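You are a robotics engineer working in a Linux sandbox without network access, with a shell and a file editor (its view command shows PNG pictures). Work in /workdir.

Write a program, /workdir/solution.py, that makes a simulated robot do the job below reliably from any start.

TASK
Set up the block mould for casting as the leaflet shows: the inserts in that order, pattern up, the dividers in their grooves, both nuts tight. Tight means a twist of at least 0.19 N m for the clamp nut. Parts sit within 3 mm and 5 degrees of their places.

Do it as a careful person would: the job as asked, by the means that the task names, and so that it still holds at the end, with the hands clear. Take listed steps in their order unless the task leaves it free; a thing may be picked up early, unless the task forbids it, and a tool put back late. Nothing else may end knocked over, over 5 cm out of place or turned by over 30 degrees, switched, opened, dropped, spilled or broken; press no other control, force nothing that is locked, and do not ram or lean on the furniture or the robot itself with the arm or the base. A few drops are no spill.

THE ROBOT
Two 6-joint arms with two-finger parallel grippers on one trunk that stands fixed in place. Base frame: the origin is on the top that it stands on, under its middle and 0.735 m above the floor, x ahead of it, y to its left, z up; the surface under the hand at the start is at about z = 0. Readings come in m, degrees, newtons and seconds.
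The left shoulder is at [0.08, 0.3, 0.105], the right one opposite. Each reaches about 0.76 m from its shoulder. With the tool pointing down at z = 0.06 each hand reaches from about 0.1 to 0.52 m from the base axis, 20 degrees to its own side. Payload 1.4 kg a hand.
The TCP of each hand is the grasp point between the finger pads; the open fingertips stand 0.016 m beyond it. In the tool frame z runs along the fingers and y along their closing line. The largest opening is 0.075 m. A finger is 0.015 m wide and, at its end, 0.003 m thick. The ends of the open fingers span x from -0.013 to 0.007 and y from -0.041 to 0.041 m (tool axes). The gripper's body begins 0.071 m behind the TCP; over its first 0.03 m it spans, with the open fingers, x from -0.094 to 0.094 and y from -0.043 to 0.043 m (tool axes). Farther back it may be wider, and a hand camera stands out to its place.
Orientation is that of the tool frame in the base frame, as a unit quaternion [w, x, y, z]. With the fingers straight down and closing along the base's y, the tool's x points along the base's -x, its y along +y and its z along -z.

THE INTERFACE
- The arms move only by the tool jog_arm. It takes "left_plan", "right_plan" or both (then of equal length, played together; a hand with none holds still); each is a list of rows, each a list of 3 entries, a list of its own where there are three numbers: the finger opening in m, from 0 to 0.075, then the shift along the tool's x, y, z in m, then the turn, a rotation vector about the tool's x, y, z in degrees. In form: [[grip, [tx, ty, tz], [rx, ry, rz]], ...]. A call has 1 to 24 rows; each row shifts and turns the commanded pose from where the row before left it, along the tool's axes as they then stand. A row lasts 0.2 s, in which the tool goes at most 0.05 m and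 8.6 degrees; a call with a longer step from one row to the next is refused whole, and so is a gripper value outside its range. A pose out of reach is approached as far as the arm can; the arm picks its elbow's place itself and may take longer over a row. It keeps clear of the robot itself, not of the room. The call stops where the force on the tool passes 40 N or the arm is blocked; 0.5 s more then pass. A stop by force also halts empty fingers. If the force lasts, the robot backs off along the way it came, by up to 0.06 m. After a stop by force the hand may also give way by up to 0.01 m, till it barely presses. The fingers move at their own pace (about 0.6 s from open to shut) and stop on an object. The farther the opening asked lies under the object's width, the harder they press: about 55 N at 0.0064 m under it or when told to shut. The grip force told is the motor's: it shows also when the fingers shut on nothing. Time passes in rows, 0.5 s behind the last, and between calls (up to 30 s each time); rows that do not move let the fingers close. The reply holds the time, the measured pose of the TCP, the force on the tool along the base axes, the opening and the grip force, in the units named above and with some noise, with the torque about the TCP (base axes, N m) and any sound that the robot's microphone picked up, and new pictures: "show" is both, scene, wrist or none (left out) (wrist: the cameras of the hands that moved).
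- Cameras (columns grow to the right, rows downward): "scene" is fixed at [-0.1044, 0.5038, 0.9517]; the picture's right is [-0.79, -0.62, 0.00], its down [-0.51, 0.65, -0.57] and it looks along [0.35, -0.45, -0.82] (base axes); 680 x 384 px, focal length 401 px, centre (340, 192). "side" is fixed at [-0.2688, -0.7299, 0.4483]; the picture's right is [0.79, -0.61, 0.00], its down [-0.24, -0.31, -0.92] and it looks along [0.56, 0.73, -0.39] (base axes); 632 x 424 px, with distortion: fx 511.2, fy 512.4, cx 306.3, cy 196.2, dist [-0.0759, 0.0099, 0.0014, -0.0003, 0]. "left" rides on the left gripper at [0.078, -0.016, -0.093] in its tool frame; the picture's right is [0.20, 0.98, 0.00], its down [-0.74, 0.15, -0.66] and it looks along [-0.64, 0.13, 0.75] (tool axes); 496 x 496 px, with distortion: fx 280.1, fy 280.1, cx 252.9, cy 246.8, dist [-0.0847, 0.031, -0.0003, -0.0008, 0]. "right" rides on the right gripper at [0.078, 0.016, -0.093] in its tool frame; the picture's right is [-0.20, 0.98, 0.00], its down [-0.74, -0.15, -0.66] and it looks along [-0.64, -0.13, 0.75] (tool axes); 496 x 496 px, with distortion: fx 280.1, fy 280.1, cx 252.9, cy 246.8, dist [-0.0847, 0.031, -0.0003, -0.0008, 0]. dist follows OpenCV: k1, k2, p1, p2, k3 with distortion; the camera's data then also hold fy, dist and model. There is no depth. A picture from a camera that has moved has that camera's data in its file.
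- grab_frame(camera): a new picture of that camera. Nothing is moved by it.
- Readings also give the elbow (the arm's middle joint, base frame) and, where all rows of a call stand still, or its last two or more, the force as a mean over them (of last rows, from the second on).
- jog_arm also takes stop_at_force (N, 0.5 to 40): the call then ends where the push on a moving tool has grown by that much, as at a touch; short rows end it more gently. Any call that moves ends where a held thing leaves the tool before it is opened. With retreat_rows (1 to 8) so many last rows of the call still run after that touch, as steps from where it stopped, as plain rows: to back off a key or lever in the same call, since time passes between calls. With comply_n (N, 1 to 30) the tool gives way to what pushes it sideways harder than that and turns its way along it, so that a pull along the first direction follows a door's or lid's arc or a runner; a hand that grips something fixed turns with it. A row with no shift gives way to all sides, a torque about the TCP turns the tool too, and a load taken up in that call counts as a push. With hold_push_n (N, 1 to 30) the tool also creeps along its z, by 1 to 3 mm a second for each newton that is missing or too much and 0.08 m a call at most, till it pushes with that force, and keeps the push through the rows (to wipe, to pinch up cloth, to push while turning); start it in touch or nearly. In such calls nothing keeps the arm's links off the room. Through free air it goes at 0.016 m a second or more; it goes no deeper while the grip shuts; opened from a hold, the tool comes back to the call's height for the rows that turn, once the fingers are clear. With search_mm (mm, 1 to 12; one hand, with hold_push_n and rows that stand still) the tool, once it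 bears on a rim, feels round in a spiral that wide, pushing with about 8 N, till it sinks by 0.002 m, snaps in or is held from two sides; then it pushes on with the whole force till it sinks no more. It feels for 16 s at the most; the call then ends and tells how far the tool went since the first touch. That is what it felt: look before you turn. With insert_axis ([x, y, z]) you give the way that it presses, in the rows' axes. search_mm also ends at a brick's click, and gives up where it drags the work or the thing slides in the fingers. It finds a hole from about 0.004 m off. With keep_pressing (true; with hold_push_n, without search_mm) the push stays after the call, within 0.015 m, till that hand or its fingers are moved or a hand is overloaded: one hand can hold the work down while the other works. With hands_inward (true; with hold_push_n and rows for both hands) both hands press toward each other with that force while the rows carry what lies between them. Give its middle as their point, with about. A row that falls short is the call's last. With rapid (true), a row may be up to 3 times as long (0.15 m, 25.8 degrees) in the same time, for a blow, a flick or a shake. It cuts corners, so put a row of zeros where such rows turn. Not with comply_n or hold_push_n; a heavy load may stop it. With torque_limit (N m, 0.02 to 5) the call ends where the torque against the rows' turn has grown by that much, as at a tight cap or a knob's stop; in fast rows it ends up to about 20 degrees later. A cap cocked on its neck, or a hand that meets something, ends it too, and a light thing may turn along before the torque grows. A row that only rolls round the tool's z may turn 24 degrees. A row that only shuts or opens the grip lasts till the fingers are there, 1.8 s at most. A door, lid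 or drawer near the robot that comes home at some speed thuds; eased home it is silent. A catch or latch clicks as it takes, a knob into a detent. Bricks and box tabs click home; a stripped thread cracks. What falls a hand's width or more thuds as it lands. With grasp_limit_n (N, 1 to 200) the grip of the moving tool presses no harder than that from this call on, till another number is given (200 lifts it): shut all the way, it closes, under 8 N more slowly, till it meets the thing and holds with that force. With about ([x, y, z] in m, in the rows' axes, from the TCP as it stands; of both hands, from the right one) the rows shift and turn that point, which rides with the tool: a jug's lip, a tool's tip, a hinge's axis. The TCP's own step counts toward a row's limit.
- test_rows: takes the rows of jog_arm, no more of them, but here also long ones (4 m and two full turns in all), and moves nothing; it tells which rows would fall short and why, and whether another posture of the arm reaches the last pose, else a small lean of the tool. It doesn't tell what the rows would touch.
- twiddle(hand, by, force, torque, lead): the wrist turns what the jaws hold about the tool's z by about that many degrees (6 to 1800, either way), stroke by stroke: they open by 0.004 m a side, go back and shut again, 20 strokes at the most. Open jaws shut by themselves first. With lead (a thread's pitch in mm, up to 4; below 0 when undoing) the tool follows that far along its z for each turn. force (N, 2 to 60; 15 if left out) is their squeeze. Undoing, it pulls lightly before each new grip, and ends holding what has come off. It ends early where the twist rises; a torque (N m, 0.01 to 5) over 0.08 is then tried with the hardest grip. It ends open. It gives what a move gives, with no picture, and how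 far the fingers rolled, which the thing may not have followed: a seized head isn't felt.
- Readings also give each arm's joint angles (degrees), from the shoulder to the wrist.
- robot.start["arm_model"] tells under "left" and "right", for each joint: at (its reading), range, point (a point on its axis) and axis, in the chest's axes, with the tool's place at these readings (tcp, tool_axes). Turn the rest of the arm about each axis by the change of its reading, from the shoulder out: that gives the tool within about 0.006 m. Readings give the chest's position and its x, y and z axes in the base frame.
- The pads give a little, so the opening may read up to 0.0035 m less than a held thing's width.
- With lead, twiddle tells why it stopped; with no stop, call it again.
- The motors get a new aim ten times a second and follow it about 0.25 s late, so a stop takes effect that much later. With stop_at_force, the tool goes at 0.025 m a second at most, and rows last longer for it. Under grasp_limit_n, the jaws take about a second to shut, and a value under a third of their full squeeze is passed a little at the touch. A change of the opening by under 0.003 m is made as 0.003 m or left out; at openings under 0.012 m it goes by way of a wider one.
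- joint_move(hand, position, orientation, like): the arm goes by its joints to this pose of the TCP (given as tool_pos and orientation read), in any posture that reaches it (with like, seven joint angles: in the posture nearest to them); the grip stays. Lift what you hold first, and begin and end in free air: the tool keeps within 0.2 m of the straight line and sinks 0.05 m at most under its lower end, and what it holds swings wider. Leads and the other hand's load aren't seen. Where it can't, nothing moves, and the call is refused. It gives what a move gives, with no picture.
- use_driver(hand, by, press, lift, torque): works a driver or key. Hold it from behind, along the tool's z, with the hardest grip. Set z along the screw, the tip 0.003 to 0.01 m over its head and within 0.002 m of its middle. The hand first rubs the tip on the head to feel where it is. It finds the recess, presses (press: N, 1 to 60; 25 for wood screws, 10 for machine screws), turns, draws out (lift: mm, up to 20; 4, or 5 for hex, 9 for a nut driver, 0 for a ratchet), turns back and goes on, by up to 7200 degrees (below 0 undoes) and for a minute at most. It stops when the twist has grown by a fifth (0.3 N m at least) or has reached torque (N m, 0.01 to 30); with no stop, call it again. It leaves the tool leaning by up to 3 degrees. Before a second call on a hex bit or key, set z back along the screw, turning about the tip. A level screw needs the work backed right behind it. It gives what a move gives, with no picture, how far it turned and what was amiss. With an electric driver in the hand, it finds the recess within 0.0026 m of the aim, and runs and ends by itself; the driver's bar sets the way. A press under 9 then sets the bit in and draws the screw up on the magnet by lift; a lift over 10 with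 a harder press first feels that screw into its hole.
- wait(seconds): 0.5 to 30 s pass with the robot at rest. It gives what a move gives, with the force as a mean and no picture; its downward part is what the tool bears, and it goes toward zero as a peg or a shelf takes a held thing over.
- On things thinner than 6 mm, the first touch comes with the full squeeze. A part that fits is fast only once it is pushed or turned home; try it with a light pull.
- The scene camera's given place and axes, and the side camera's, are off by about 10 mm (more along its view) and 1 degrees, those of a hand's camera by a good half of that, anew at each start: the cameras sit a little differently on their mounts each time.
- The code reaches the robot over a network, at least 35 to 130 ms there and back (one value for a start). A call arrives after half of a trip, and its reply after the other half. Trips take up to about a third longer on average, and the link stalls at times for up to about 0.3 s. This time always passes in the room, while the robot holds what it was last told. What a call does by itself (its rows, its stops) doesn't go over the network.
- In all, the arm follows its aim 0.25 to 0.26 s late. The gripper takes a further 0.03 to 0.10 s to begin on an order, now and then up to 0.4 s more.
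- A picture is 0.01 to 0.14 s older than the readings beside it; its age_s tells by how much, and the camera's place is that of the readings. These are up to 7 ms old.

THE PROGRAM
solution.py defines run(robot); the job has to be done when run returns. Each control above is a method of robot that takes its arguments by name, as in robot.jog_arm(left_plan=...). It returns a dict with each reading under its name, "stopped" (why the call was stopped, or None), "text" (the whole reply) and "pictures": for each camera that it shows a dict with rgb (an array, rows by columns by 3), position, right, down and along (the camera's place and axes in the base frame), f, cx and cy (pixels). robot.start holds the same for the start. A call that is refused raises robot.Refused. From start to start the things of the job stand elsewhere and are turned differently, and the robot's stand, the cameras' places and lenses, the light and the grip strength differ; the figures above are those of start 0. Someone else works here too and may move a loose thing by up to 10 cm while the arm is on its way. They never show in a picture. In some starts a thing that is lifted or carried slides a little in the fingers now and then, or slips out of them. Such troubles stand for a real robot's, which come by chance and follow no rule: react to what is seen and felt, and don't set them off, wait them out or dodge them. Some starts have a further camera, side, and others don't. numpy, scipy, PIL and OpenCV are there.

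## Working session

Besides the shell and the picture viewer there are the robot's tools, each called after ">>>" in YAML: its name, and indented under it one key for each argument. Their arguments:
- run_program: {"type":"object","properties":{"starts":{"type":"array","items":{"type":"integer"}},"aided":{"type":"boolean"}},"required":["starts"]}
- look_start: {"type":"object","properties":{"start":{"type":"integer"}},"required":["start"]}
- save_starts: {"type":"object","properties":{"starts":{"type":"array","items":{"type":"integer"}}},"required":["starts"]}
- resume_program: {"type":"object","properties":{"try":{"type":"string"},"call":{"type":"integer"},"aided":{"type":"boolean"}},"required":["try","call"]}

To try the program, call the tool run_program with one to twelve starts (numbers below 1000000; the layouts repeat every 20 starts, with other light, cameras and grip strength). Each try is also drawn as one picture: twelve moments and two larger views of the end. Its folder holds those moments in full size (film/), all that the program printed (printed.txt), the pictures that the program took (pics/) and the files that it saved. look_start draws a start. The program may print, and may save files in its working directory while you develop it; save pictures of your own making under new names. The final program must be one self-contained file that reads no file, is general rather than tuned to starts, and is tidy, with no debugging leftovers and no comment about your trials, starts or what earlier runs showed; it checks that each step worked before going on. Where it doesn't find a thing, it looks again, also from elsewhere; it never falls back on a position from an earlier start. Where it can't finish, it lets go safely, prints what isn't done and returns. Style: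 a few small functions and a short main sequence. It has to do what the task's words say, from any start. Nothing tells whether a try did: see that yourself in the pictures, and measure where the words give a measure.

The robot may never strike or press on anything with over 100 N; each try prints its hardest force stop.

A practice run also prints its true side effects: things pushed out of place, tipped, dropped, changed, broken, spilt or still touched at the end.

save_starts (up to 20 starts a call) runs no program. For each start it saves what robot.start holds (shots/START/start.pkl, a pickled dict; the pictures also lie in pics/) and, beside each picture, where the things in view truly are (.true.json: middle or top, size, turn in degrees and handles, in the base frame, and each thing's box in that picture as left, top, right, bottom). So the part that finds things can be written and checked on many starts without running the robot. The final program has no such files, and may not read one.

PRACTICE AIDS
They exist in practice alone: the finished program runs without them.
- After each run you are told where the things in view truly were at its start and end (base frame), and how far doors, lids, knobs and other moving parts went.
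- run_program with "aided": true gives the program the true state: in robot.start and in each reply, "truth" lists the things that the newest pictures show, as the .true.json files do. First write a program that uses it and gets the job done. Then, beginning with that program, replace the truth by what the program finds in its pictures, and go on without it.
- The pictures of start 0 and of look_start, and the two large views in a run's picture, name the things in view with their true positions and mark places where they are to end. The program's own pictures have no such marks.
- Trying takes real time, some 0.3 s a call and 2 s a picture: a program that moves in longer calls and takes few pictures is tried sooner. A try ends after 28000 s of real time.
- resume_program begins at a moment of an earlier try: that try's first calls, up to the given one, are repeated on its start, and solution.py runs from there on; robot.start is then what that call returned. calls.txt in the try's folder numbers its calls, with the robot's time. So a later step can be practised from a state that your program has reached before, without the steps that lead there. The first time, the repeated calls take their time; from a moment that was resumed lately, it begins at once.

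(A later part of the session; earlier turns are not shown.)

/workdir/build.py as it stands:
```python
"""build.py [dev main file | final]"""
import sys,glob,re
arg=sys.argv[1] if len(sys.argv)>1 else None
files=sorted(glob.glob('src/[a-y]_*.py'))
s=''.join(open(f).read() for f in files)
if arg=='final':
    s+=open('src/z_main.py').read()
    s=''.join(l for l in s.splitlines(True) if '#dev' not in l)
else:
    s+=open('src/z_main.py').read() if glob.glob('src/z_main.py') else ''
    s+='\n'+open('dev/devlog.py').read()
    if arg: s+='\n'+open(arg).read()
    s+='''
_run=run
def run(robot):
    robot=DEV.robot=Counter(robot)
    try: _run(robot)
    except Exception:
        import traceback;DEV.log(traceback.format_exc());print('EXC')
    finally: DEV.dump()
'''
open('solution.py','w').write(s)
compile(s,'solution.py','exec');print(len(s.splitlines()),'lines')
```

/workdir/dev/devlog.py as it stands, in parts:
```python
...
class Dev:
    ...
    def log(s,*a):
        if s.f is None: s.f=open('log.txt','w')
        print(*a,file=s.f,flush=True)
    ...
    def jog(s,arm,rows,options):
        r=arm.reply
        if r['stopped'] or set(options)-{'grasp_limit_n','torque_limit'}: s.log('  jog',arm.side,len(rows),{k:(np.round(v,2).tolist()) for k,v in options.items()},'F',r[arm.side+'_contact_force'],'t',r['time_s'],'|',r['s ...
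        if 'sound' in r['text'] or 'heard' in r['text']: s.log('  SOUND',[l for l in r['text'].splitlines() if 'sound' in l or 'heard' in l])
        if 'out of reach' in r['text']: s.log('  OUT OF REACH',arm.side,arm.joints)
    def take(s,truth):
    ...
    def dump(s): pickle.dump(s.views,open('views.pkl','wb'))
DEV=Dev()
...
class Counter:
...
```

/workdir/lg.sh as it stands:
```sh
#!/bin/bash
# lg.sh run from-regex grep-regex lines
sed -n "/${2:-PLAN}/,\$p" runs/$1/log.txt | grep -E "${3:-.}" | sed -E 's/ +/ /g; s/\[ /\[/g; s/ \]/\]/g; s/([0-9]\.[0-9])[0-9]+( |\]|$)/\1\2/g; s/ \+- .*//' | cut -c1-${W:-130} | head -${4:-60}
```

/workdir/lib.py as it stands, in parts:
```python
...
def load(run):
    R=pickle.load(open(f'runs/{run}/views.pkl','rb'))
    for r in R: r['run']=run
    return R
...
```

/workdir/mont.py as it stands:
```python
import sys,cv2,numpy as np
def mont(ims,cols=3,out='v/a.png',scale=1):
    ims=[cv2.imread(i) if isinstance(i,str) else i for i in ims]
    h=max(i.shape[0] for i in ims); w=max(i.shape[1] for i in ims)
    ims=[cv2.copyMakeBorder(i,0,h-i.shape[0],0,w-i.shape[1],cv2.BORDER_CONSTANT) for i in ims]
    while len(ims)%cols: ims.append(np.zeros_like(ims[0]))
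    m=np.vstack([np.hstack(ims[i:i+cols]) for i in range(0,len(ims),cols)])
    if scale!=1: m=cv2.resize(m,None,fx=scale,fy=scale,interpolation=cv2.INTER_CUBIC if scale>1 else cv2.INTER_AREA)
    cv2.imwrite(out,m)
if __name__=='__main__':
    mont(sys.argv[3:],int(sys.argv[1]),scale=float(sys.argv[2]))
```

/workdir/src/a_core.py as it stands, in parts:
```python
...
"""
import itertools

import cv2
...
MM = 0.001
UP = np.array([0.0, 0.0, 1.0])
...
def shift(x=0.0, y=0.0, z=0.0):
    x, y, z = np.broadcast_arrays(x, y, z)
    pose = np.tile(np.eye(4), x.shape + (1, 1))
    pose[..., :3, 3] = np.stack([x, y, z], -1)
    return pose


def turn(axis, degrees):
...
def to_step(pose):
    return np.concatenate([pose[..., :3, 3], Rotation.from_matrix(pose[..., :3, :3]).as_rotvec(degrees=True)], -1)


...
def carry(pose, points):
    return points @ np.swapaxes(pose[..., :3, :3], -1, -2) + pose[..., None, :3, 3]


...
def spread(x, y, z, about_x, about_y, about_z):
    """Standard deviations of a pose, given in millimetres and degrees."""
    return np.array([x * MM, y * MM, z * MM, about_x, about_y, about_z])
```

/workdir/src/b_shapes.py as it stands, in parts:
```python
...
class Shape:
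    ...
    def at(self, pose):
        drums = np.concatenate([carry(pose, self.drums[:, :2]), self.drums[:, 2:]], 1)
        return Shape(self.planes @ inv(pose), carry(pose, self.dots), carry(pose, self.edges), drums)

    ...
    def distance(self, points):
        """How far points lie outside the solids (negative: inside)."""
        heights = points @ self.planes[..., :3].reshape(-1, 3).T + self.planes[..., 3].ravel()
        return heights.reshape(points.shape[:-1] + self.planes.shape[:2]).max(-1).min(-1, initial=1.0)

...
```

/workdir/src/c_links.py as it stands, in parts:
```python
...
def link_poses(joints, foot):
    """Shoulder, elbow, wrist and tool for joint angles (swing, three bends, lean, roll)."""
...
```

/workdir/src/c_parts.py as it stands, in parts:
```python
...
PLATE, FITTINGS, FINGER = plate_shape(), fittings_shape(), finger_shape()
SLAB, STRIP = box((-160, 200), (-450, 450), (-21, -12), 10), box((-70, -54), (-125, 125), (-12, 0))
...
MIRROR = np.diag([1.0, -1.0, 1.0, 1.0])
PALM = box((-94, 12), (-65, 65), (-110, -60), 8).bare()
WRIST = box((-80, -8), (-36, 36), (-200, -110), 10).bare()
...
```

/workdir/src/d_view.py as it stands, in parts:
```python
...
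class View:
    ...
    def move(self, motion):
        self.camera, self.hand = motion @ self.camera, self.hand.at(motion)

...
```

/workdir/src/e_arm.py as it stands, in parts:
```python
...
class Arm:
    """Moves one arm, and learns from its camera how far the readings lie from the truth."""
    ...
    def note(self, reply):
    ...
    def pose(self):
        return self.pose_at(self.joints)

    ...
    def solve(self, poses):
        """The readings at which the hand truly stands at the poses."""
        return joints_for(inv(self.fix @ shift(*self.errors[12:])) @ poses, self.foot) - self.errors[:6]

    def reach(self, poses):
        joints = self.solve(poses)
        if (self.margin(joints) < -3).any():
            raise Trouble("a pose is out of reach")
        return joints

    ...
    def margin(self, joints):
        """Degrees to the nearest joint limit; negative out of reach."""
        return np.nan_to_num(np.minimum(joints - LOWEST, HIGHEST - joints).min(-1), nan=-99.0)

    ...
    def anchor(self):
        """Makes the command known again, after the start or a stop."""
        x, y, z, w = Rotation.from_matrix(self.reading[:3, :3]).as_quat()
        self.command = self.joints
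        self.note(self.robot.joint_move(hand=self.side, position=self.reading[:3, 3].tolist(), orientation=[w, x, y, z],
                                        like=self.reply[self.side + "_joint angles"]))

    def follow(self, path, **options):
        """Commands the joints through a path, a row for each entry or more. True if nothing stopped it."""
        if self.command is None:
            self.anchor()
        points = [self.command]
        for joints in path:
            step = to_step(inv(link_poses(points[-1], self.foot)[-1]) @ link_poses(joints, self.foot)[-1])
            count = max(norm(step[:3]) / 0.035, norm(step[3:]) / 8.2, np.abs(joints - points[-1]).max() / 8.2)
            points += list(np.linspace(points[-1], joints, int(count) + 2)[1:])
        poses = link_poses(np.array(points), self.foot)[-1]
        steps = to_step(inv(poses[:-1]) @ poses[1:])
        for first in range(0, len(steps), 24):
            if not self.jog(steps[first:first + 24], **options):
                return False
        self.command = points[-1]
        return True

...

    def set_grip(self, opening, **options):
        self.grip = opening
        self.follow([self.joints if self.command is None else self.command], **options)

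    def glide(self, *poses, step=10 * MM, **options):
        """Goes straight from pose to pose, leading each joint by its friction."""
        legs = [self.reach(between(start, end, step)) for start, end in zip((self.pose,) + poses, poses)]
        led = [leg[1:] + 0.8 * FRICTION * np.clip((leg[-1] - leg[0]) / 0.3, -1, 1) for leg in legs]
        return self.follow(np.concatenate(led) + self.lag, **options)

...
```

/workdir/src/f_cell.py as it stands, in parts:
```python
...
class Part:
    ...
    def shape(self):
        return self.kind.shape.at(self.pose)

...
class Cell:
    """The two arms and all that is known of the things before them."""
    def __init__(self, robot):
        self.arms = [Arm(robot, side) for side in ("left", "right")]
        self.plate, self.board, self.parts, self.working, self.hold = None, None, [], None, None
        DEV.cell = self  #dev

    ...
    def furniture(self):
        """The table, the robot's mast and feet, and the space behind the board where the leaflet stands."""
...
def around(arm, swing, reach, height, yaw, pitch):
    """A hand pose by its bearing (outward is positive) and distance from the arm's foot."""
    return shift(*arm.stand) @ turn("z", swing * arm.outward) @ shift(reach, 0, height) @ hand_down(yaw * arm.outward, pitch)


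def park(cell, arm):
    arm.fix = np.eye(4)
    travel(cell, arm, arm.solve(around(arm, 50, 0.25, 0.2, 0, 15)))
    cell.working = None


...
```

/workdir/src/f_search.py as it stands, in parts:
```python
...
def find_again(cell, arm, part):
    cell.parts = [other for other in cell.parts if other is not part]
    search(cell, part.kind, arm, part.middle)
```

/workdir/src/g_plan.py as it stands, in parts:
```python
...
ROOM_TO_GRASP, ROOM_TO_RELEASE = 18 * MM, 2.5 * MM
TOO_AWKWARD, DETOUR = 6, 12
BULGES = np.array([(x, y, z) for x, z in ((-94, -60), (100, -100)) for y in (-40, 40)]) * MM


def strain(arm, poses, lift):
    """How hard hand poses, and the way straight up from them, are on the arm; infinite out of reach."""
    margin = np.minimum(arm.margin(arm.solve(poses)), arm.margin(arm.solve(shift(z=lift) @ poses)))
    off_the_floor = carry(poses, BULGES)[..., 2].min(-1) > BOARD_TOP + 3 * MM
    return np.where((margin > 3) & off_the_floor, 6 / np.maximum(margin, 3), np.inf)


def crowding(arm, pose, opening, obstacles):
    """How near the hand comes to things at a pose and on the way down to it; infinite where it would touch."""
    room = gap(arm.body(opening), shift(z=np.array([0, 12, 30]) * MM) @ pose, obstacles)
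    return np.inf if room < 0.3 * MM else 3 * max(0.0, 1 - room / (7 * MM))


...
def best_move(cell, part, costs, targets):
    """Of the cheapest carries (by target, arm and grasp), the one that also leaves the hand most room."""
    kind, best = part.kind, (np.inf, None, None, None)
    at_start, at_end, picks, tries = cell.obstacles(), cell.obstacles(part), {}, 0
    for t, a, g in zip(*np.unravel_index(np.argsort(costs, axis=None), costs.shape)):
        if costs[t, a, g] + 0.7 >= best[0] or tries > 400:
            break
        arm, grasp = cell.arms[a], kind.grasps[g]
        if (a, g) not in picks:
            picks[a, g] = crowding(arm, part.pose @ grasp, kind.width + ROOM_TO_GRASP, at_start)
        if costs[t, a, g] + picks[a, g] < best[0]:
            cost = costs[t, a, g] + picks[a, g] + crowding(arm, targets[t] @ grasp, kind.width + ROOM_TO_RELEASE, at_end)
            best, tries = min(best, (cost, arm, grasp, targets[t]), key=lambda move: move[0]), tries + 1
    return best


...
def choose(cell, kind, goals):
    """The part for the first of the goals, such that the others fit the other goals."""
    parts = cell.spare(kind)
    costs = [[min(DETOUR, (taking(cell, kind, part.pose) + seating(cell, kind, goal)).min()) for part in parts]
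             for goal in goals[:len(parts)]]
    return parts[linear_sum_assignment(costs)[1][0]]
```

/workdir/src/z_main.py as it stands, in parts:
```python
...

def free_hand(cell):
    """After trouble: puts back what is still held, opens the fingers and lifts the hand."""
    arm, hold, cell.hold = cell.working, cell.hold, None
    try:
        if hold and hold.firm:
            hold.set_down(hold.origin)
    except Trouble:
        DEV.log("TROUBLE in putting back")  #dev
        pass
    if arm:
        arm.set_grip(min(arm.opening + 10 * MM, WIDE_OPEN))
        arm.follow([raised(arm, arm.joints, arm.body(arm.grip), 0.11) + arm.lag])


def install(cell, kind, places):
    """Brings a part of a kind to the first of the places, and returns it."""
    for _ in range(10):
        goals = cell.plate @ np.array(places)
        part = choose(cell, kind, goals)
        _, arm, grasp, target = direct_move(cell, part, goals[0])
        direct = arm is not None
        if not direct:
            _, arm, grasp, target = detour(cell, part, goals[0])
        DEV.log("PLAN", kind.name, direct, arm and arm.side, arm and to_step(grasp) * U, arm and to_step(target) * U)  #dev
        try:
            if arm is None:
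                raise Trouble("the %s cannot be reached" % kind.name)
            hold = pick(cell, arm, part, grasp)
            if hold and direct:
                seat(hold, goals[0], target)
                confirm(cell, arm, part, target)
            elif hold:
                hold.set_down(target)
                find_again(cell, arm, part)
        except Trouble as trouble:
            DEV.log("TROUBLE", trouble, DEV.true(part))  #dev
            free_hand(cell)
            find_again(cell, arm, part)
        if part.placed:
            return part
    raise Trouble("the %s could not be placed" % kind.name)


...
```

```bash
cd /workdir && W=170 ./lg.sh 018_start7 "cannot be reached" "." 75; grep -n "out of reach" -r runs/018_start7/*.txt | head -3 | cut -c1-600
```

```text
TROUBLE the pyramid insert cannot be reached TRUE [1.7 8.1 10.] tilt 17 dyaw -1.5
 travel left 1 clear 31 [73.9 6.8 90.6 72.9 0.2 3.8]
 travel left 1 clear 74 [28.9 7.0 90.5 72.9 0.3 3.7]
 travel left 1 clear 46 [-15.9 7.2 90.4 73. 0.5 3.8]
 v37 fixture n497 0.8 [0.0 0.4 0.0 -0.2 -0.3 0.1]
 travel left 1 clear 46 [-55.8 7.2 90.3 73.0 0.7 3.9]
 v38 fixture n376 0.8 [-0.4 -0.8 -1.3 0.1 -0.5 -0.]
 travel left 6 clear -15 [-77.6 -1.9 99.4 80.5 -8.9 -72.6]
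 travel left 1 clear 45 [-42.7 -1.8 99.5 80.5 -9.0 -72.8]
 v39 fixture n649 0.9 [-1.8 1.3 0.0 -0.1 0.0 -0.1]
 v39 pyramid insert n147 0.9 [-0.5 -8.8 5.2 5.8 -15.6 -13.2]
 v39 pyramid insert n148 0.9 [-9.1 -0.6 5.1 -15.8 -5.2 -17.6]
 v39 pyramid insert n139 0.9 [-0.3 9.2 4.7 -5.7 15.5 -13.5]
 v39 pyramid insert n142 0.9 [9.3 1.2 4.8 15.5 5.8 -13.5]
 seen v39 pyramid insert 0.9 0.7 tilt 17 0 TRUE [0.2 -4.5 3.2] tilt 17 dyaw -0.3
PLAN pyramid insert True left [0. 2.0 23.7 122.0 -122.0 10.6] [333.8 154.3 17.5 -0. -0. -94.0]
 travel left 1 clear 18 [46. -33.8 141.7 69.6 15.2 -15.5]
 v40 pyramid insert n117 0.8 [1.0 1.0 -2.6 9.9 0.1 0.0]
 v40 pyramid insert n117 0.8 [1.0 1.1 -2.6 9.9 0.1 0.0]
 v40 pyramid insert n116 0.8 [1.4 -2.5 2.9 17.5 -14.6 1.0]
 v40 pyramid insert n112 0.8 [-0.1 -2.3 -0.5 -15.3 -4. -1.4]
 v40 pyramid insert n112 0.8 [-2.3 0.3 -0.5 -3.9 15.3 -1.6]
 v40 pyramid insert n111 0.8 [-0.1 2.8 -0.5 15.3 4.0 -1.2]
 inspect v40 fit 0.9 [0.8] [1.0 2.6 -2.5 9.9 0.1 0.0]
 OUT OF REACH left [45.8 -36.0 142.6 68.8 14.5 -15.9]
 v41 pyramid insert n118 0.8 [0.1 0.6 -1.7 2.0 -0.2 -0.3]
 pick v41 fit 0.9 tilt 25 TRUE [-2.8 -6. 6.8] tilt 17 dyaw -0.0
 OUT OF REACH left [46.2 -34.1 145.8 65.2 15.4 -14.9]
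 settle 29.8 [-2.5 2.3 29.7 -10.0 5.4 -3.2] lag [-3. -3. 3. -3. -2.4 -3.]
 OUT OF REACH left [46.1 -33.9 145.9 65.0 15.1 -14.7]
 settle 30.1 [-2.2 2.3 30.0 -9.6 5.2 -3.4] lag [-3. -3. 3. -3. -3. -3.]
TROUBLE the fingers met something TRUE [-2.8 -6. 6.8] tilt 17 dyaw -0.0
 OUT OF REACH left [50.0 -19.7 120.4 87.1 15.7 -7.2]
 travel left 1 clear 46 [74.0 6.9 90.8 72.6 0.5 3.8]
 OUT OF REACH left [50.3 -18.6 119.8 87.3 15.8 -6.4]
 travel left 1 clear 72 [29.0 6.9 90.8 72.6 0.5 3.8]
 travel left 1 clear 46 [-15.9 6.9 90.8 72.6 0.5 3.8]
 v44 fixture n538 0.8 [-0.3 0.2 -0.0 -0.1 -0.1 0.2]
 travel left 1 clear 49 [-55.9 6.9 90.8 72.6 0.5 3.8]
 v45 fixture n380 0.8 [-0.1 0.0 -1.0 0.0 -0.5 -0.1]
 travel left 6 clear -15 [-77.8 -2.1 100.0 80.2 -9.2 -72.8]
 travel left 1 clear 46 [-42.8 -2.1 100.0 80.2 -9.2 -72.8]
 v46 fixture n682 0.9 [-1.5 0.8 0.1 -0.0 -0.1 -0.1]
 v46 pyramid insert n135 0.9 [2.8 -7.6 3.8 7.3 -15.4 -5.3]
 v46 pyramid insert n76 0.6 [-2.2 -4.5 0.1 12.8 10.3 8.5]
 v46 pyramid insert n129 0.9 [-3.4 7.8 3.2 -7.4 15.1 -4.7]
 v46 pyramid insert n132 0.9 [7.1 3.0 3.9 15.4 7.1 -6.2]
 seen v46 pyramid insert 0.9 0.7 tilt 17 0 TRUE [0.1 -4.8 4.6] tilt 17 dyaw -0.4
PLAN pyramid insert True left [0. 2.0 23.7 122.0 -122.0 10.6] [333.8 154.3 17.5 -0. -0. -94.0]
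 travel left 1 clear 18 [46.1 -34.4 142.2 69.2 15.2 -15.5]
 v47 pyramid insert n115 0.8 [1.0 -0.1 0.6 7.6 1.5 -0.0]
 v47 pyramid insert n115 0.8 [1.0 -0.1 0.6 7.6 1.5 -0.0]
 v47 pyramid insert n98 0.8 [0.2 -2.6 4.5 15.3 -12.0 -1.7]
 v47 pyramid insert n84 0.5 [-1.6 -1.2 -2.7 3.1 -15.3 1.1]
 v47 pyramid insert n101 0.8 [-0.9 3.5 4.5 -15.6 12.5 0.7]
 v47 pyramid insert n95 0.7 [3.5 0.6 4.5 11.0 15.6 1.0]
 inspect v47 fit 0.8 [0.8] [0.8 1.0 0.7 7.6 1.5 -0.0]
 OUT OF REACH left [45.2 -30.6 139.8 71.7 16.1 -16.9]
 v48 pyramid insert n117 0.8 [0.2 -0.3 -0.1 0.5 0.0 -0.2]
 pick v48 fit 0.9 tilt 21 TRUE [-0.8 -3.9 3.9] tilt 17 dyaw -0.4
 OUT OF REACH left [46.2 -24.9 139.6 72.3 18.6 -14.0]
 settle 50.2 [-0.4 -6.9 48.0 -17.1 7.4 -3.6] lag [-3. -3. 3. -3. -3. -3.]
 settle 51.1 [0.1 -6.4 49.0 -16.9 7.2 -3.5] lag [-3. -3. 3. -3. -3. -3.]
TROUBLE the fingers met something TRUE [-0.8 -3.9 3.9] tilt 17 dyaw -0.4
 OUT OF REACH left [48.9 -13.9 124.3 86.9 19.3 -7.4]
 travel left 1 clear 32 [74.0 6.8 90.8 72.6 0.4 3.8]
 travel left 1 clear 56 [29.0 6.8 90.8 72.6 0.4 3.8]
 travel left 1 clear 42 [-15.9 6.8 90.8 72.6 0.4 3.8]
 v51 fixture n530 0.8 [-0.1 -0.7 0.5 -0.1 -0.1 0.2]
 travel left 1 clear 45 [-55.9 6.8 90.8 72.6 0.4 3.8]
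 v52 fixture n343 0.8 [0.0 -0.8 -0.4 0.1 -0.5 0.0]
 travel left 6 clear -15 [-77.8 -2.2 100.0 80.2 -9.2 -72.8]
 travel left 1 clear 48 [-42.8 -2.2 100.0 80.2 -9.2 -72.8]
 v53 fixture n670 0.9 [-0.2 0.3 -0.2 -0.1 0.0 0.0]
 v53 pyramid insert n151 0.9 [0.6 -6.8 5.1 6.9 -14.9 -6.2]
```

```bash
cd /workdir && python3 - <<'E'
import pickle
st=pickle.load(open('shots/7/start.pkl','rb'))
print(st['arm_model']['left'])
E
sed -n 95,125p runs/018_start7/calls.txt | cut -c1-250
```

```text
{'at': [0.52, 25.06, 0.0, 76.19, 79.4, 89.33, 0.56], 'range': [[-148.0, 173.0], [-88.0, 118.0], [0.0, 0.0], [2.0, 175.0], [-88.0, 88.0], [2.0, 178.0], [-118.0, 118.0]], 'point': [[0.06, 0.3, -0.0409], [0.08, 0.2998, 0.0], [0.08, 0.2998, 0.0], [0.1918, 0.2988, 0.2392], [0.4438, 0.2965, 0.2502], [0.4825, 0.2962, 0.1758], [0.4426, 0.2961, 0.1409]], 'axis': [[0.0, 0.0, -1.0], [0.0091, 1.0, 0.0], [0.0, 0.0, 0.0], [0.0091, 1.0, 0.0], [0.0091, 1.0, 0.0], [0.9999, -0.0091, -0.0114], [0.0115, 0.0116, 0.9999]], 'slides': [False, False, False, False, False, False, False], 'tcp': [0.3971, 0.2946, 0.0104], 'tool_axes': [[-0.9999, -0.0007, 0.0115], [-0.0008, 0.9999, -0.0116], [-0.0115, -0.0116, -0.9999]]}
95 157.2 s jog_arm
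96 157.2 s grab_frame
97 160.9 s jog_arm
98 161.1 s grab_frame
99 162.6 s jog_arm
100 162.6 s grab_frame
101 163.7 s jog_arm
102 165.2 s jog_arm
103 169.2 s jog_arm
104 170.0 s jog_arm
105 170.9 s jog_arm
106 172.3 s jog_arm
107 173.1 s jog_arm
108 175.2 s jog_arm
109 175.3 s grab_frame
110 177.6 s jog_arm
111 177.7 s grab_frame
112 179.9 s jog_arm
113 179.9 s grab_frame
114 182.2 s jog_arm
115 182.3 s grab_frame
116 185.6 s jog_arm
117 185.6 s grab_frame
118 189.1 s jog_arm
119 189.2 s grab_frame
120 190.8 s jog_arm
121 190.9 s grab_frame
122 192.4 s jog_arm
123 193.9 s jog_arm
124 197.9 s jog_arm
125 201.9 s jog_arm
```

```bash
cd /workdir && W=170 ./lg.sh 018_start7 "179.3" "PLAN|inspect|pick|settle|TROUB|REACH|jog" 40
```

```text
PLAN pyramid insert True left [-2.0 0. 23.7 179.3 -0. 15.6] [333.8 154.3 17.5 0. 0. 175.9]
 inspect v54 fit 0.9 [0.9] [0.7 -0.2 4.0 -1.4 1.7 -0.4]
 pick v55 fit 0.9 tilt 16 TRUE [1.4 -1.1 -0.7] tilt 17 dyaw -2.1
 settle 12.7 [-3.7 -8.1 -3.3 -9.9 5.8 -2.3] lag [-3. -3. 3. -3. -3. -3.]
 settle 12.5 [-3.4 -8.3 -3.2 -9.8 5.6 -2.6] lag [-3. -3. 3. -3. -3. -3.]
TROUBLE the fingers met something TRUE [1.4 -1.1 -0.7] tilt 17 dyaw -2.1
PLAN pyramid insert True left [-2.0 0. 23.7 179.3 -0. 15.6] [333.8 154.3 17.5 0. 0. 175.9]
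 inspect v61 fit 0.9 [0.9] [0.9 -0.6 3.6 -1.6 1.7 -0.4]
 pick v62 fit 0.8 tilt 18 TRUE [1.1 -2.3 1.7] tilt 17 dyaw -3.6
 settle 11.8 [-1.7 -7.9 -2.6 -10.6 5.3 -2.4] lag [-3. -3. 3. -3. -3. -3.]
 settle 11.2 [-1.6 -7.2 -2.9 -10.4 5. -2.1] lag [-3. -3. 3. -3. -3. -3.]
TROUBLE the fingers met something TRUE [1.1 -2.3 1.7] tilt 17 dyaw -3.6
PLAN pyramid insert True left [-0. -2.0 23.7 -122.0 -122.0 -10.6] [333.8 154.3 17.5 0. 0. 85.9]
 inspect v68 fit 0.9 [0.9] [0.3 1.7 4.2 -1.0 -1.5 -0.2]
 pick v69 fit 0.9 tilt 19 TRUE [0.9 -2. 1.5] tilt 17 dyaw -0.1
 settle 11.5 [-2.4 -7.3 -2.9 -10.3 5.1 -2.5] lag [-3. -3. 3. -3. -3. -3.]
 settle 10.8 [-1.6 -6.8 -2.7 -10.1 5.3 -2.1] lag [-3. -3. 3. -3. -3. -3.]
TROUBLE the fingers met something TRUE [0.9 -2. 1.5] tilt 17 dyaw -0.1
PLAN pyramid insert True left [0. 2.0 23.7 122.0 -122.0 10.6] [333.8 154.3 17.5 -0. -0. -94.0]
 inspect v75 fit 0.9 [0.8] [-0.7 -1.2 3.7 1.3 1.6 -0.1]
 pick v76 fit 0.9 tilt 16 TRUE [2.1 -0.4 -0.6] tilt 17 dyaw -0.2
 settle 13.5 [-3.7 -8.9 -3.2 -10.5 6.0 -2.5] lag [-3. -3. 3. -3. -3. -3.]
 settle 13.1 [-3.3 -8.8 -3.1 -10.2 6.0 -2.5] lag [-3. -3. 3. -3. -3. -3.]
TROUBLE the fingers met something TRUE [2.1 -0.4 -0.6] tilt 17 dyaw -0.2
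PLAN pyramid insert True left [-0. -2.0 23.7 -122.0 -122.0 -10.6] [333.8 154.3 17.5 0. 0. 85.9]
 inspect v82 fit 0.9 [0.9] [0.4 2. 4.2 -1.3 -1.6 -0.1]
 pick v83 fit 0.8 tilt 18 TRUE [1.3 -1.7 1.1] tilt 17 dyaw -0.5
 settle 11.8 [-1.2 -8.0 -3.3 -10.3 5.2 -2.3] lag [-3. -3. 3. -3. -3. -3.]
 settle 11.7 [-1.4 -7.7 -3.2 -10.4 5.2 -2.1] lag [-3. -3. 3. -3. -3. -3.]
TROUBLE the fingers met something TRUE [1.3 -1.7 1.1] tilt 17 dyaw -0.5
PLAN pyramid insert True left [-2.0 0. 23.7 179.3 -0. 15.6] [333.8 154.3 17.5 0. 0. 175.9]
 inspect v89 fit 0.9 [0.9] [2.0 -0.4 4.1 -1.7 1.2 -0.2]
 pick v90 fit 0.8 tilt 17 TRUE [1.5 -1.5 1.] tilt 17 dyaw -3.2
 settle 11.0 [-0.6 -7.5 -2.3 -10.2 5.0 -2.2] lag [-3. -3. 3. -3. -3. -3.]
 settle 11.9 [-1.5 -8.1 -3.3 -10.4 5.2 -2.5] lag [-3. -3. 3. -3. -3. -3.]
TROUBLE the fingers met something TRUE [1.5 -1.5 1.] tilt 17 dyaw -3.2
PLAN pyramid insert True left [0. 2.0 23.7 122.0 -122.0 10.6] [333.8 154.3 17.5 -0. -0. -94.0]
 inspect v96 fit 0.9 [0.9] [-0.7 -1.5 3.6 1.2 1.8 -0.3]
 pick v97 fit 0.9 tilt 18 TRUE [1.4 -1.5 1.3] tilt 17 dyaw -0.5
 settle 11.4 [-0.9 -7.8 -2.9 -10.2 5.2 -2.3] lag [-3. -3. 3. -3. -3. -3.]
```

```bash
cd /workdir && cat > dev/r1.py <<'E'
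def run(robot):
    cell=Cell(robot);arm=cell.arms[0]
    park(cell,arm)
    def test(P):
        st=to_step(inv(link_poses(arm.command,arm.foot)[-1])@P)
        return robot.test_rows(left_plan=[[.06,st[:3].tolist(),st[3:].tolist()]])
    J=np.array([46,-33.9,145.9,65,15,-15]);P=link_poses(J,arm.foot)[-1]
    DEV.log(P[:3,3],test(P))
    P2=shift(z=-.03)@P
    DEV.log(test(P2))
    out=[];rng=np.random.default_rng(0)
    while len(out)<700:
        sw,r,z,yaw,pitch,lean=rng.uniform([-120,.06,.0,-110,-45,-20],[120,.24,.12,110,45,20])
        P=around(arm,sw,r,z,yaw,pitch)@turn('x',lean);J=arm.solve(P)
        if arm.margin(J)<0: continue
        t=test(P)['text'];out.append((J,t))
    pickle.dump(out,open('reach.pkl','wb'))
    J=np.array([46,-33.9,145.9,65,15,-15])
    arm.follow([J]);DEV.log(arm.reply['text'])
    arm.glide(shift(z=-.02,x=-.01,y=-.01)@arm.pose);DEV.log(arm.reply['text'],arm.command,arm.joints)
    arm.command=None;arm.anchor();DEV.log(arm.reply['text'],arm.command,arm.joints)
    arm.glide(shift(z=.05,x=.05,y=.05)@arm.pose);DEV.log(arm.command,arm.joints)
    park(cell,arm);DEV.log(arm.command,arm.joints)
E
python3 build.py dev/r1.py
```

```text
1605 lines
```

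>>> run_program:
  starts: [3]

```text
start 3: the program ran to its end; ended at 41 s after 709 calls; force stops 0; side effects: none; picture: runs/019_start3/film.png
truly, at the start (base frame, m): flower insert middle [0.131, 0.177, 0.01], turned -26.0 degrees; pyramid insert middle [0.234, 0.391, 0.019], turned -180.0 degrees; ring insert middle [0.276, 0.141, 0.019], turned 105.0 degrees; grooved rail middle [0.343, 0.376, 0.029], turned 104.0 degrees; clamp bar middle [0.38, -0.34, 0.021], turned -91.0 degrees; grooved rail middle [0.46, 0.246, 0.029], turned 69.0 degrees; clamp bar middle [0.44, -0.34, 0.021], turned -89.0 degrees; divider middle [0.26, -0.255, 0.029], turned -90.0 degrees; divider middle [0.26, -0.3, 0.029], turned -90.0 degrees; divider middle [0.26, -0.345, 0.029], turned -90.0 degrees; divider middle [0.26, -0.39, 0.029], turned -90.0 degrees; clamp nut middle [0.173, -0.476, 0.017], turned 123.0 degrees; clamp nut middle [0.325, -0.298, 0.017], turned 123.0 degrees; block mould work board middle [0.35, -0.04, 0.011], turned -90.0 degrees; mould base middle [0.33, -0.04, 0.045], turned -90.0 degrees; leaflet middle [0.654, -0.066, 0.133], turned -87.0 degrees
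truly, at the end (base frame, m): flower insert middle [0.131, 0.177, 0.01], turned -26.0 degrees; pyramid insert middle [0.234, 0.391, 0.019], turned -180.0 degrees; ring insert middle [0.276, 0.141, 0.019], turned 105.0 degrees; grooved rail middle [0.343, 0.376, 0.029], turned 104.0 degrees; clamp bar middle [0.38, -0.34, 0.021], turned -91.0 degrees; grooved rail middle [0.46, 0.246, 0.029], turned 69.0 degrees; clamp bar middle [0.44, -0.34, 0.021], turned -89.0 degrees; divider middle [0.26, -0.255, 0.029], turned -90.0 degrees; divider middle [0.26, -0.3, 0.029], turned -90.0 degrees; divider middle [0.26, -0.345, 0.029], turned -90.0 degrees; divider middle [0.26, -0.39, 0.029], turned -90.0 degrees; clamp nut middle [0.173, -0.476, 0.017], turned 123.0 degrees; clamp nut middle [0.325, -0.298, 0.017], turned 123.0 degrees; block mould work board middle [0.35, -0.04, 0.011], turned -90.0 degrees; mould base middle [0.33, -0.04, 0.045], turned -90.0 degrees; leaflet middle [0.654, -0.066, 0.133], turned -87.0 degrees
```

```bash
cd /workdir && grep -vE "^(left_|right_|chest|time_s)" runs/019_start3/log.txt | cut -c1-700; python3 - <<'E'
import pickle,collections,re
o=pickle.load(open('runs/019_start3/reach.pkl','rb'))
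c=collections.Counter(re.sub(r'[-\d.]+','#',t)[:260] for J,t in o)
for k,v in c.most_common(12): print(v,k)
E
```

```text
  travel left 1 clear 88 [50.   -6.56 92.73 78.83  0.    0.  ]
[0.16 0.33 0.05] {'stopped': None, 'text': 'every row is in reach', 'every row is in reach': '', 'pictures': {}}
{'stopped': None, 'text': "left hand would fall short: row 1 (row 1: the arm would meet the robot's body; short by 0.009 m and 1.0 degrees; no clear posture reaches the last pose from here; it does with the tool turned by [-13.0, 7.0, -4.0] degrees about the base axes)", 'left hand would fall short': "row 1 (row 1: the arm would meet the robot's body; short by 0.009 m and 1.0 degrees; no clear posture reaches the last pose from here; it does with the tool turned by [-13.0, 7.0, -4.0] degrees about the base axes)", 'pictures': {}}
left joints allow a turn about the tool's z of: [10.0, 0.0]
  OUT OF REACH left [ 46.81 -34.96 146.31  63.42  14.39 -13.66]
left hand out of reach, approached as far as the arm can: row 2 (row 2: the arm would meet the robot's body; short by 0.008 m and 0.0 degrees)
left joints allow a turn about the tool's z of: [0.0, 0.0]
[ 46.01 -17.67 125.45  67.07  14.46 -14.84] [ 45.52 -17.99 126.17  66.2   14.24 -15.51]
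  travel left 1 clear 49 [50.   -6.56 92.73 78.83  0.    0.  ]
[50.   -6.56 92.73 78.83  0.    0.  ] [49.72 -7.23 93.6  78.12  0.69 -0.29]
331 every row is in reach
134 left hand would fall short: row # (row #: the arm would meet the robot's body; short by # m and # degrees; no clear posture reaches the last pose from here)
120 left hand would fall short: row # (row #: the arm would meet the robot's body; short by # m and # degrees; no clear posture reaches the last pose from here; it does with the tool turned by [#, #, #] degrees about the base axes)
46 left hand would fall short: row # (row #: joint # at its end (# is at the shoulder); short by # m and # degrees; another posture of the arm reaches the last pose)
42 left hand would fall short: row # (row #: the arm would meet the robot's body; short by # m and # degrees; another posture of the arm reaches the last pose)
16 left hand would fall short: row # (row #: joint # at its end (# is at the shoulder); short by # m and # degrees; no clear posture reaches the last pose from here; it does with the tool turned by [#, #, #] degrees about the base axes)
9 left hand would fall short: row # (row #: joint # at its end (# is at the shoulder); short by # m and # degrees; no clear posture reaches the last pose from here)
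1 left hand would fall short: row # (row #: joint #, # at its end (# is at the shoulder); short by # m and # degrees; no clear posture reaches the last pose from here; it does with the tool turned by [#, #, #] degrees about the base axes)
1 left hand would fall short: row # (row #: joint #, # at its end (# is at the shoulder); short by # m and # degrees; another posture of the arm reaches the last pose)
```

```bash
cd /workdir && cat > treach.py <<'E'
from lib import *
o=pickle.load(open('runs/019_start3/reach.pkl','rb'))
class Rb: start=pickle.load(open('shots/3/start.pkl','rb'))
arm=Arm(Rb,'left')
rows=[]
body=arm.body(.06)
for J,t in o:
    ok='every' in t; bad='no clear posture' in t and 'robot\'s body' in t
    if not(ok or bad): continue
    sh,el,wr,P=link_poses(J,arm.foot)
    D=carry(P,body.dots)
    r=norm(D[:,:2]-arm.foot,axis=1)
    loc=carry(inv(sh),D)
    up=np.hypot(loc[:,0],loc[:,1])[(loc[:,2]>0)].min(initial=1)
    rows.append((ok,r[D[:,2]<.14].min(initial=1),up,norm(D[:,:2],axis=1).min(),norm(P[:2,3]-arm.foot),P[2,3],*J))
R=np.array(rows)
ok=R[:,0]>0
for lo in range(0,140,5):
    m=(R[:,1]>=lo*1e-3)&(R[:,1]<lo*1e-3+.005);print(lo,(m&ok).sum(),(m&~ok).sum())
print(R[~ok&(R[:,1]>.07)][:,1:]*[1e3,1e3,1e3,1e3,1e3,1,1,1,1,1,1])
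E
python3 treach.py | cut -c1-120 | head -90
```

```text
0 0 15
5 0 22
10 0 17
15 0 14
20 0 15
25 0 12
30 0 13
35 1 21
40 1 18
45 4 18
50 0 10
55 4 15
60 6 13
65 14 6
70 12 6
75 9 3
80 11 7
85 11 4
90 15 4
95 14 1
100 8 1
105 11 3
110 21 1
115 13 2
120 19 0
125 12 1
130 19 2
135 14 2
[[  94.15   88.47  367.23  151.93   41.32  122.68   -9.04  138.76   66.6    13.    -73.99]
 [  74.57   97.97   96.72  164.18   23.67  -71.48  -29.17  152.31   44.33   15.16  -43.38]
 [  83.98   73.24  331.69  119.04   21.05   56.87   -5.84  138.75   61.15   -0.12  -27.94]
 [  84.71   19.62   79.33   95.87   51.87  -73.23    2.11  132.03   74.45    7.65    6.75]
 [ 114.4   109.67   39.64  180.46    0.79 -111.31   -7.18  142.81   45.09   -8.59   51.05]
 [ 150.7    72.2     4.    170.92   32.54  -94.7    21.39  114.43   75.2    -0.01   17.95]
 [ 108.87   55.72    3.29  129.     19.78 -107.54   29.32  119.01   77.02   -1.09   14.37]
 [  91.43   87.62  395.71  142.28   15.14   71.18   -8.68  140.28   65.97  -26.81 -100.17]
 [  82.81   59.63  376.91  103.9     7.35   71.95   17.54  131.11   67.07   -5.16  -19.21]
 [  82.37   74.63  117.79  149.02   42.93  -60.81  -21.39  141.27   59.92    3.52  -55.03]
 [  81.52   71.52   70.29  153.04   44.76  -87.88  -18.68  142.9    59.55   15.82  -53.4 ]
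 [  90.22   19.12  291.42  113.94   56.11  -10.45   -2.43  133.57   71.82  -17.4     2.23]
 [ 105.86   78.07   56.06  127.84   60.98  -85.52   -3.93  128.52   73.05   -2.23  -26.6 ]
 [ 126.96   42.96   25.05  135.51   47.62  -98.13    5.55  125.71   71.77   -5.09   -4.46]
 [ 136.64  106.61   10.34  195.43   33.52  -84.      8.84  124.39   61.38   19.42  -19.07]
 [ 130.28  117.21   29.95  165.67    0.49  -90.1     6.75  131.74   56.62    0.42  -39.74]
 [  77.77   48.23   26.39  164.07   32.46  -96.37    5.43  130.08   62.21  -20.47   12.7 ]
 [ 117.78   97.37   26.52  238.38   35.54 -120.98    1.65  123.58   50.32   -8.24    2.44]
 [ 144.72  145.33    8.85  237.08   11.61  -97.89  -14.59  144.31   30.11   -8.4   -48.71]
 [  84.4    71.52  169.    146.11   33.36  -23.68    6.63  139.54   62.83   29.04  -34.14]
 [ 137.82  112.78   17.58  233.9     1.62 -120.09   15.39  118.4    53.93   -8.31  -10.1 ]
 [ 178.87  157.07   11.33  229.14   55.02 -115.07    3.05  117.58   63.65  -15.49  -49.59]
 [ 100.39   87.25   39.87  140.71   41.78  -94.04  -10.99  136.02   62.68    4.36  -32.38]
 [ 196.48   91.47   14.39  219.39   34.21 -119.71   36.33   96.08   85.07  -10.22   -5.54]
 [  87.59    2.55  287.82  102.91   73.39   61.87  -28.49  138.58   71.28   16.19   15.14]
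 [  79.65   60.76  131.56  116.41   48.91  -54.51   -4.08  134.06   72.42    3.99  -45.21]
 [  70.18   16.    335.25   87.12   48.     56.28    2.53  134.04   73.82   -5.95    3.54]
 [ 169.46   92.63   42.48  203.09   20.83  -78.39   32.41  103.44   78.77    5.      9.03]
 [  86.64   67.11   60.35  124.26   31.63  -89.38    1.34  134.71   69.8    -4.46   56.13]
 [ 109.91   84.73    4.37  197.8    15.57 -113.19   10.71  124.66   58.17  -12.5    24.11]
 [  73.85   12.84  285.11   92.84   93.07   14.07  -40.32  137.01   75.78   10.23   27.15]
 [ 188.41   88.53    2.82  214.27   78.69  -97.94    4.2   113.17   70.28   -5.98   19.89]
 [  92.88   76.82   91.56  165.33   64.9   -81.8    -1.9   140.31   66.73  -35.15   48.14]
 [ 133.47  119.17   36.41  193.81   13.04  -93.94   -3.83  134.02   54.46  -17.18  -70.29]
 [ 141.71  124.53    3.96  215.31   74.83 -117.53  -13.77  128.9    60.97  -32.9   -73.67]
 [  97.9    38.65  370.48  124.96   63.17   76.56    4.76  126.18   76.79   -8.69   17.06]
 [ 146.76   87.5     2.84  177.28   50.33 -113.06   25.17  109.29   83.3    -4.79   30.47]
 [  73.5    94.15  110.03  164.56   16.08  -73.56  -34.73  153.66   42.55   12.17   51.49]
 [  87.53   51.26  379.43  119.12    9.57   94.4    18.75  128.78   68.09   -3.58   25.1 ]
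 [  74.41   67.84  350.08  114.      8.78   79.03   -9.11  142.87   59.32    9.2    49.66]
 [  83.42   18.04  307.97   92.99   65.72   87.72  -19.3   136.9    72.63    3.91   -3.96]
 [  72.53   67.39  120.31  136.85   58.78  -61.32  -24.48  141.96   62.79   16.32  -33.06]
 [  87.3    27.06  349.01   97.37   73.49   60.93    1.33  127.84   80.41    1.52   -1.98]
 [ 116.28  101.99   10.09  150.63   49.73  -97.2    11.53  122.39   75.99    6.81  -38.08]
 [  75.66   64.14   83.23  149.62   58.72  -95.52  -14.85  142.93   62.15  -29.16   33.48]]
```

```bash
cd /workdir && cat > treach.py <<'E'
from lib import *
o=pickle.load(open('runs/019_start3/reach.pkl','rb'))
class Rb: start=pickle.load(open('shots/3/start.pkl','rb'))
arm=Arm(Rb,'left')
def seg(D,a,b):
    a,b=np.array(a,float),np.array(b,float);t=np.clip((D-a)@(b-a)/((b-a)@(b-a)),0,1);return norm(D-a-t[:,None]*(b-a),axis=1).min()
f=FINGER.at(shift(y=.03));groups=[np.r_[f.dots,f.at(MIRROR).dots],PALM.dots,WRIST.dots,arm.plain_mount[None,:3,3]]
X=[];Y=[];JJ=[]
for J,t in o:
    ok='every' in t; bad='no clear posture' in t and 'robot\'s body' in t
    if not(ok or bad): continue
    sh,el,wr,P=link_poses(J,arm.foot)
    x=[]
    for g in groups:
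        D=carry(P,g)
        x+=[seg(D,(*arm.foot,0),(*arm.foot,.105)),seg(D,sh[:3,3],el[:3,3]),seg(D,(0,0,0),(0,0,.6))]
    X.append(x);Y.append(ok);JJ.append(J)
X=np.array(X)*1e3;Y=np.array(Y)
th=X[Y].min(0);print(th.reshape(4,3),np.percentile(X[Y],2,axis=0).reshape(4,3),sep='\n')
m=(X-th).min(1);print('bad but passing',(m[~Y]>0).sum(),np.sort(m[~Y&(m>0)]).round())
for k in np.where(~Y&(m>8))[0]: print((X-th)[k].round().astype(int),JJ[k].round())
print('ok margins',np.histogram(m[Y],[0,5,10,15,20,30,1000])[0])
E
python3 treach.py | cut -c1-150 | head -50
```

```text
[[61.68 48.32 52.86]
 [46.89 30.3  40.36]
 [81.36 65.13 26.23]
 [67.85 48.6  75.98]]
[[ 71.57  59.   104.2 ]
 [ 68.08  50.71  90.12]
 [103.61  86.53 105.69]
 [ 83.93  62.3  158.18]]
bad but passing 48 [ 0.  0.  1.  1.  1.  3.  3.  3.  4.  4.  4.  5.  5.  6.  7.  7.  7.  7.  9.  9. 10. 10. 10. 10. 11. 13. 14. 16. 16. 18. 19. 20. 20
 29. 32. 33. 34. 36. 36.]
[ 40  60  20  64  72  19  68  64  18  31  32 152] [-97.   2. 138.  58.  12. -12.]
[ 42  36 324  47  44 327  58  54 379 141 145 435] [123.  -9. 139.  67.  13. -74.]
[ 33  34  51  28  24  56  27  24 115  69  78 114] [-71. -29. 152.  44.  15. -43.]
[ 93  87 371  83  80 355  62  61 350  14  17 300] [106. -41. 151.  35. -14.   4.]
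[ 33  41 344  50  50 363  56  52 411  41  46 291] [ 57.  -6. 139.  61.  -0. -28.]
[104  99 417  98  96 404  79  78 394  27  28 323] [ 93. -29. 146.  37.  15.  14.]
[ 39  34 353  45  43 355  52  49 410 126 134 409] [  71.   -9.  140.   66.  -27. -100.]
[ 28  65 340  77  79 388  87  78 448  44  38 328] [ 72.  18. 131.  67.  -5. -19.]
[ 32  25  76  36  33  77  44  42 130  94 100  73] [-61. -21. 141.  60.   4. -55.]
[ 15  11 326  18  18 327  28  24 385  39  47 322] [ 67. -14. 145.  59.  12.  58.]
[ 30  25  27  36  35  30  41  38  79 101 108 124] [-88. -19. 143.  60.  16. -53.]
[ 44  48  19  70  67  16  85  73  43  63  54 124] [-86.  -4. 129.  73.  -2. -27.]
[ 35  32 118  38  40 160  51  46 229  93  86 120] [-24.   7. 140.  63.  29. -34.]
[ 91  85 350  83  83 330  63  66 317  20  20 308] [ 37. -50. 148.  38.   1.  16.]
[ 13   9  90  20  17  92  38  33 107  26  25 234] [-68. -15. 140.  68.  -6.  33.]
[ 19  20  94  35  30  95  59  49 145  87  87  83] [-55.  -4. 134.  72.   4. -45.]
[ 14  13  78  21  22  94  19  17 162  97 100  75] [-43.  -7. 149.  61.  30. -49.]
[ 26  28  37  40  37  35  62  53  34  81  81 176] [-89.   1. 135.  70.  -4.  56.]
[ 65  60  28  70  68  40  61  58  72  10  12 180] [-83. -17. 143.  50.   1.  24.]
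[ 40  36 115  47  47 102  51  44  65  98  86 208] [-82.  -2. 140.  67. -35.  48.]
[ 21  28 335  20  18 325  14  10 345  61  83 331] [106. -32. 155.  51.  43.  91.]
[ 93  89 166  90  87 169  73  71 220  10  15 198] [-33. -22. 148.  38.  11.   9.]
[ 14  16  93  14  12 103  13   9 144  13  25 248] [-59. -28. 153.  50.   6.  44.]
[ 36  44 351  73  68 381  91  75 444  56  24 324] [ 77.   5. 126.  77.  -9.  17.]
[ 35  35  63  27  23  70  23  21 115  38  49 207] [-74. -35. 154.  43.  12.  51.]
[ 29  62 340  74  74 386  91  80 450  50  37 328] [ 94.  19. 129.  68.  -4.  25.]
[ 23  20 337  28  28 338  38  35 397  32  38 308] [ 79.  -9. 143.  59.   9.  50.]
[ 22  16  77  26  23  80  35  33 134  61  67 123] [-61. -24. 142.  63.  16. -33.]
[ 26  32 329  72  65 371  88  72 428  50  10 298] [ 61.   1. 128.  80.   2.  -2.]
[ 25  20  66  29  28  62  36  33  57  48  47 199] [-96. -15. 143.  62. -29.  33.]
ok margins [ 11   4  10  12  22 272]
```

```bash
cd /workdir && cp -r src bak/src_$(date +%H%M) && python3 - <<'E'
def sub(p,a,b):
    s=open(p).read();assert s.count(a)==1,(p,a,s.count(a));open(p,'w').write(s.replace(a,b))
sub('src/a_core.py','import itertools\n','import contextlib\nimport itertools\n')
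sub('src/e_arm.py','''        self.note(self.robot.joint_move(hand=self.side, position=self.reading[:3, 3].tolist(), orientation=[w, x, y, z],
                                        like=self.reply[self.side + "_joint angles"]))
''','''        with contextlib.suppress(self.robot.Refused):
            self.note(self.robot.joint_move(hand=self.side, position=self.reading[:3, 3].tolist(), orientation=[w, x, y, z],
                                            like=self.reply[self.side + "_joint angles"]))

    def plan(self, path):
        """The rows from each entry of a path of joints to the next, as a call takes them."""
        poses = link_poses(np.array(path), self.foot)[-1]
        steps = to_step(inv(poses[:-1]) @ poses[1:])
        return {self.side + "_plan": [[float(self.grip), step[:3].tolist(), step[3:].tolist()] for step in steps]}

    def gets_to(self, pose):
        """Asks the robot whether the hand stays clear of its body at a pose, and a little nearer."""
        inward = np.r_[self.stand - pose[:2, 3], 0.0]
        goal = self.solve(shift(*(inward / norm(inward) - UP) * 5 * MM) @ pose)
        path = np.linspace(self.joints if self.command is None else self.command, goal, 9)
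        return norm(inward) > 0.33 and norm(pose[:2, 3]) > 0.25 or "no clear posture" not in self.robot.test_rows(**self.plan(path))["text"]
''')
a=open('src/e_arm.py').read()
i=a.index('        poses = link_poses(np.array(points), self.foot)[-1]');j=a.index('    def set_grip')
a=a[:i]+'''        for first in range(0, len(points) - 1, 24):
            self.note(self.robot.jog_arm(**self.plan(points[first:first + 25]), **options))
            DEV.jog(self, points[first + 1:first + 25], options)  #dev
            if self.reply["stopped"] or "out of reach" in self.reply["text"]:
                self.command = None
                return False
        self.command = points[-1]
        return True

'''+a[j:]
open('src/e_arm.py','w').write(a)
sub('src/g_plan.py','''            picks[a, g] = crowding(arm, part.pose @ grasp, kind.width + ROOM_TO_GRASP, at_start)
''','''            picks[a, g] = crowding(arm, part.pose @ grasp, kind.width + ROOM_TO_GRASP, at_start)
            picks[a, g] += 4 * sum(other is arm and norm(to_step(inv(hand) @ part.pose @ grasp) / SAME_GRASP) < 1
                                   for other, hand in cell.failures)
''')
sub('src/g_plan.py','''            best, tries = min(best, (cost, arm, grasp, targets[t]), key=lambda move: move[0]), tries + 1
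''','''            tries += 1
            if cost < best[0] and not arm.gets_to(part.pose @ grasp):
                picks[a, g] = np.inf
            elif cost < best[0] and arm.gets_to(targets[t] @ grasp):
                best = cost, arm, grasp, targets[t]
''')
sub('src/g_plan.py','TOO_AWKWARD, DETOUR = 6, 12\n','TOO_AWKWARD, DETOUR, SAME_GRASP = 6, 12, spread(25, 25, 25, 20, 20, 20)\n')
sub('src/g_plan.py','''def strain(''','''def grounded(cell, part):
    """The measured pose of a part, raised out of the table and the board where it has sunk in."""
    poses = shift(z=np.arange(16) * MM) @ part.pose
    depths = (cell.furniture() + SLAB.at(cell.board)).distance(carry(poses, part.kind.shape.dots)).min(1)
    return poses[np.argmax(depths > -MM)]


def strain(''')
sub('src/f_cell.py','''self.plate, self.board, self.parts, self.working, self.hold = None, None, [], None, None''','''self.plate, self.board, self.working, self.hold, self.parts, self.failures = None, None, None, None, [], []''')
sub('src/z_main.py','''        part = choose(cell, kind, goals)
''','''        part = choose(cell, kind, goals)
        part.pose = start = grounded(cell, part)
''')
sub('src/z_main.py','''            free_hand(cell)
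            find_again(cell, arm, part)
        if part''','''            cell.failures += [(arm, start @ grasp)] if arm else []
            free_hand(cell)
            find_again(cell, arm, part)
        if part''')
sub('src/z_main.py','''    if arm:
        arm.set_grip(''','''    if arm:
        arm.command, arm.lag = None, np.zeros(6)
        arm.set_grip(''')
sub('dev/devlog.py',"s.log('  OUT OF REACH',arm.side,arm.joints)","s.log('  OUT OF REACH',arm.side,arm.joints,[l[55:170] for l in r['text'].splitlines() if 'out of reach' in l])")
E
python3 build.py
```

```text
1606 lines
```

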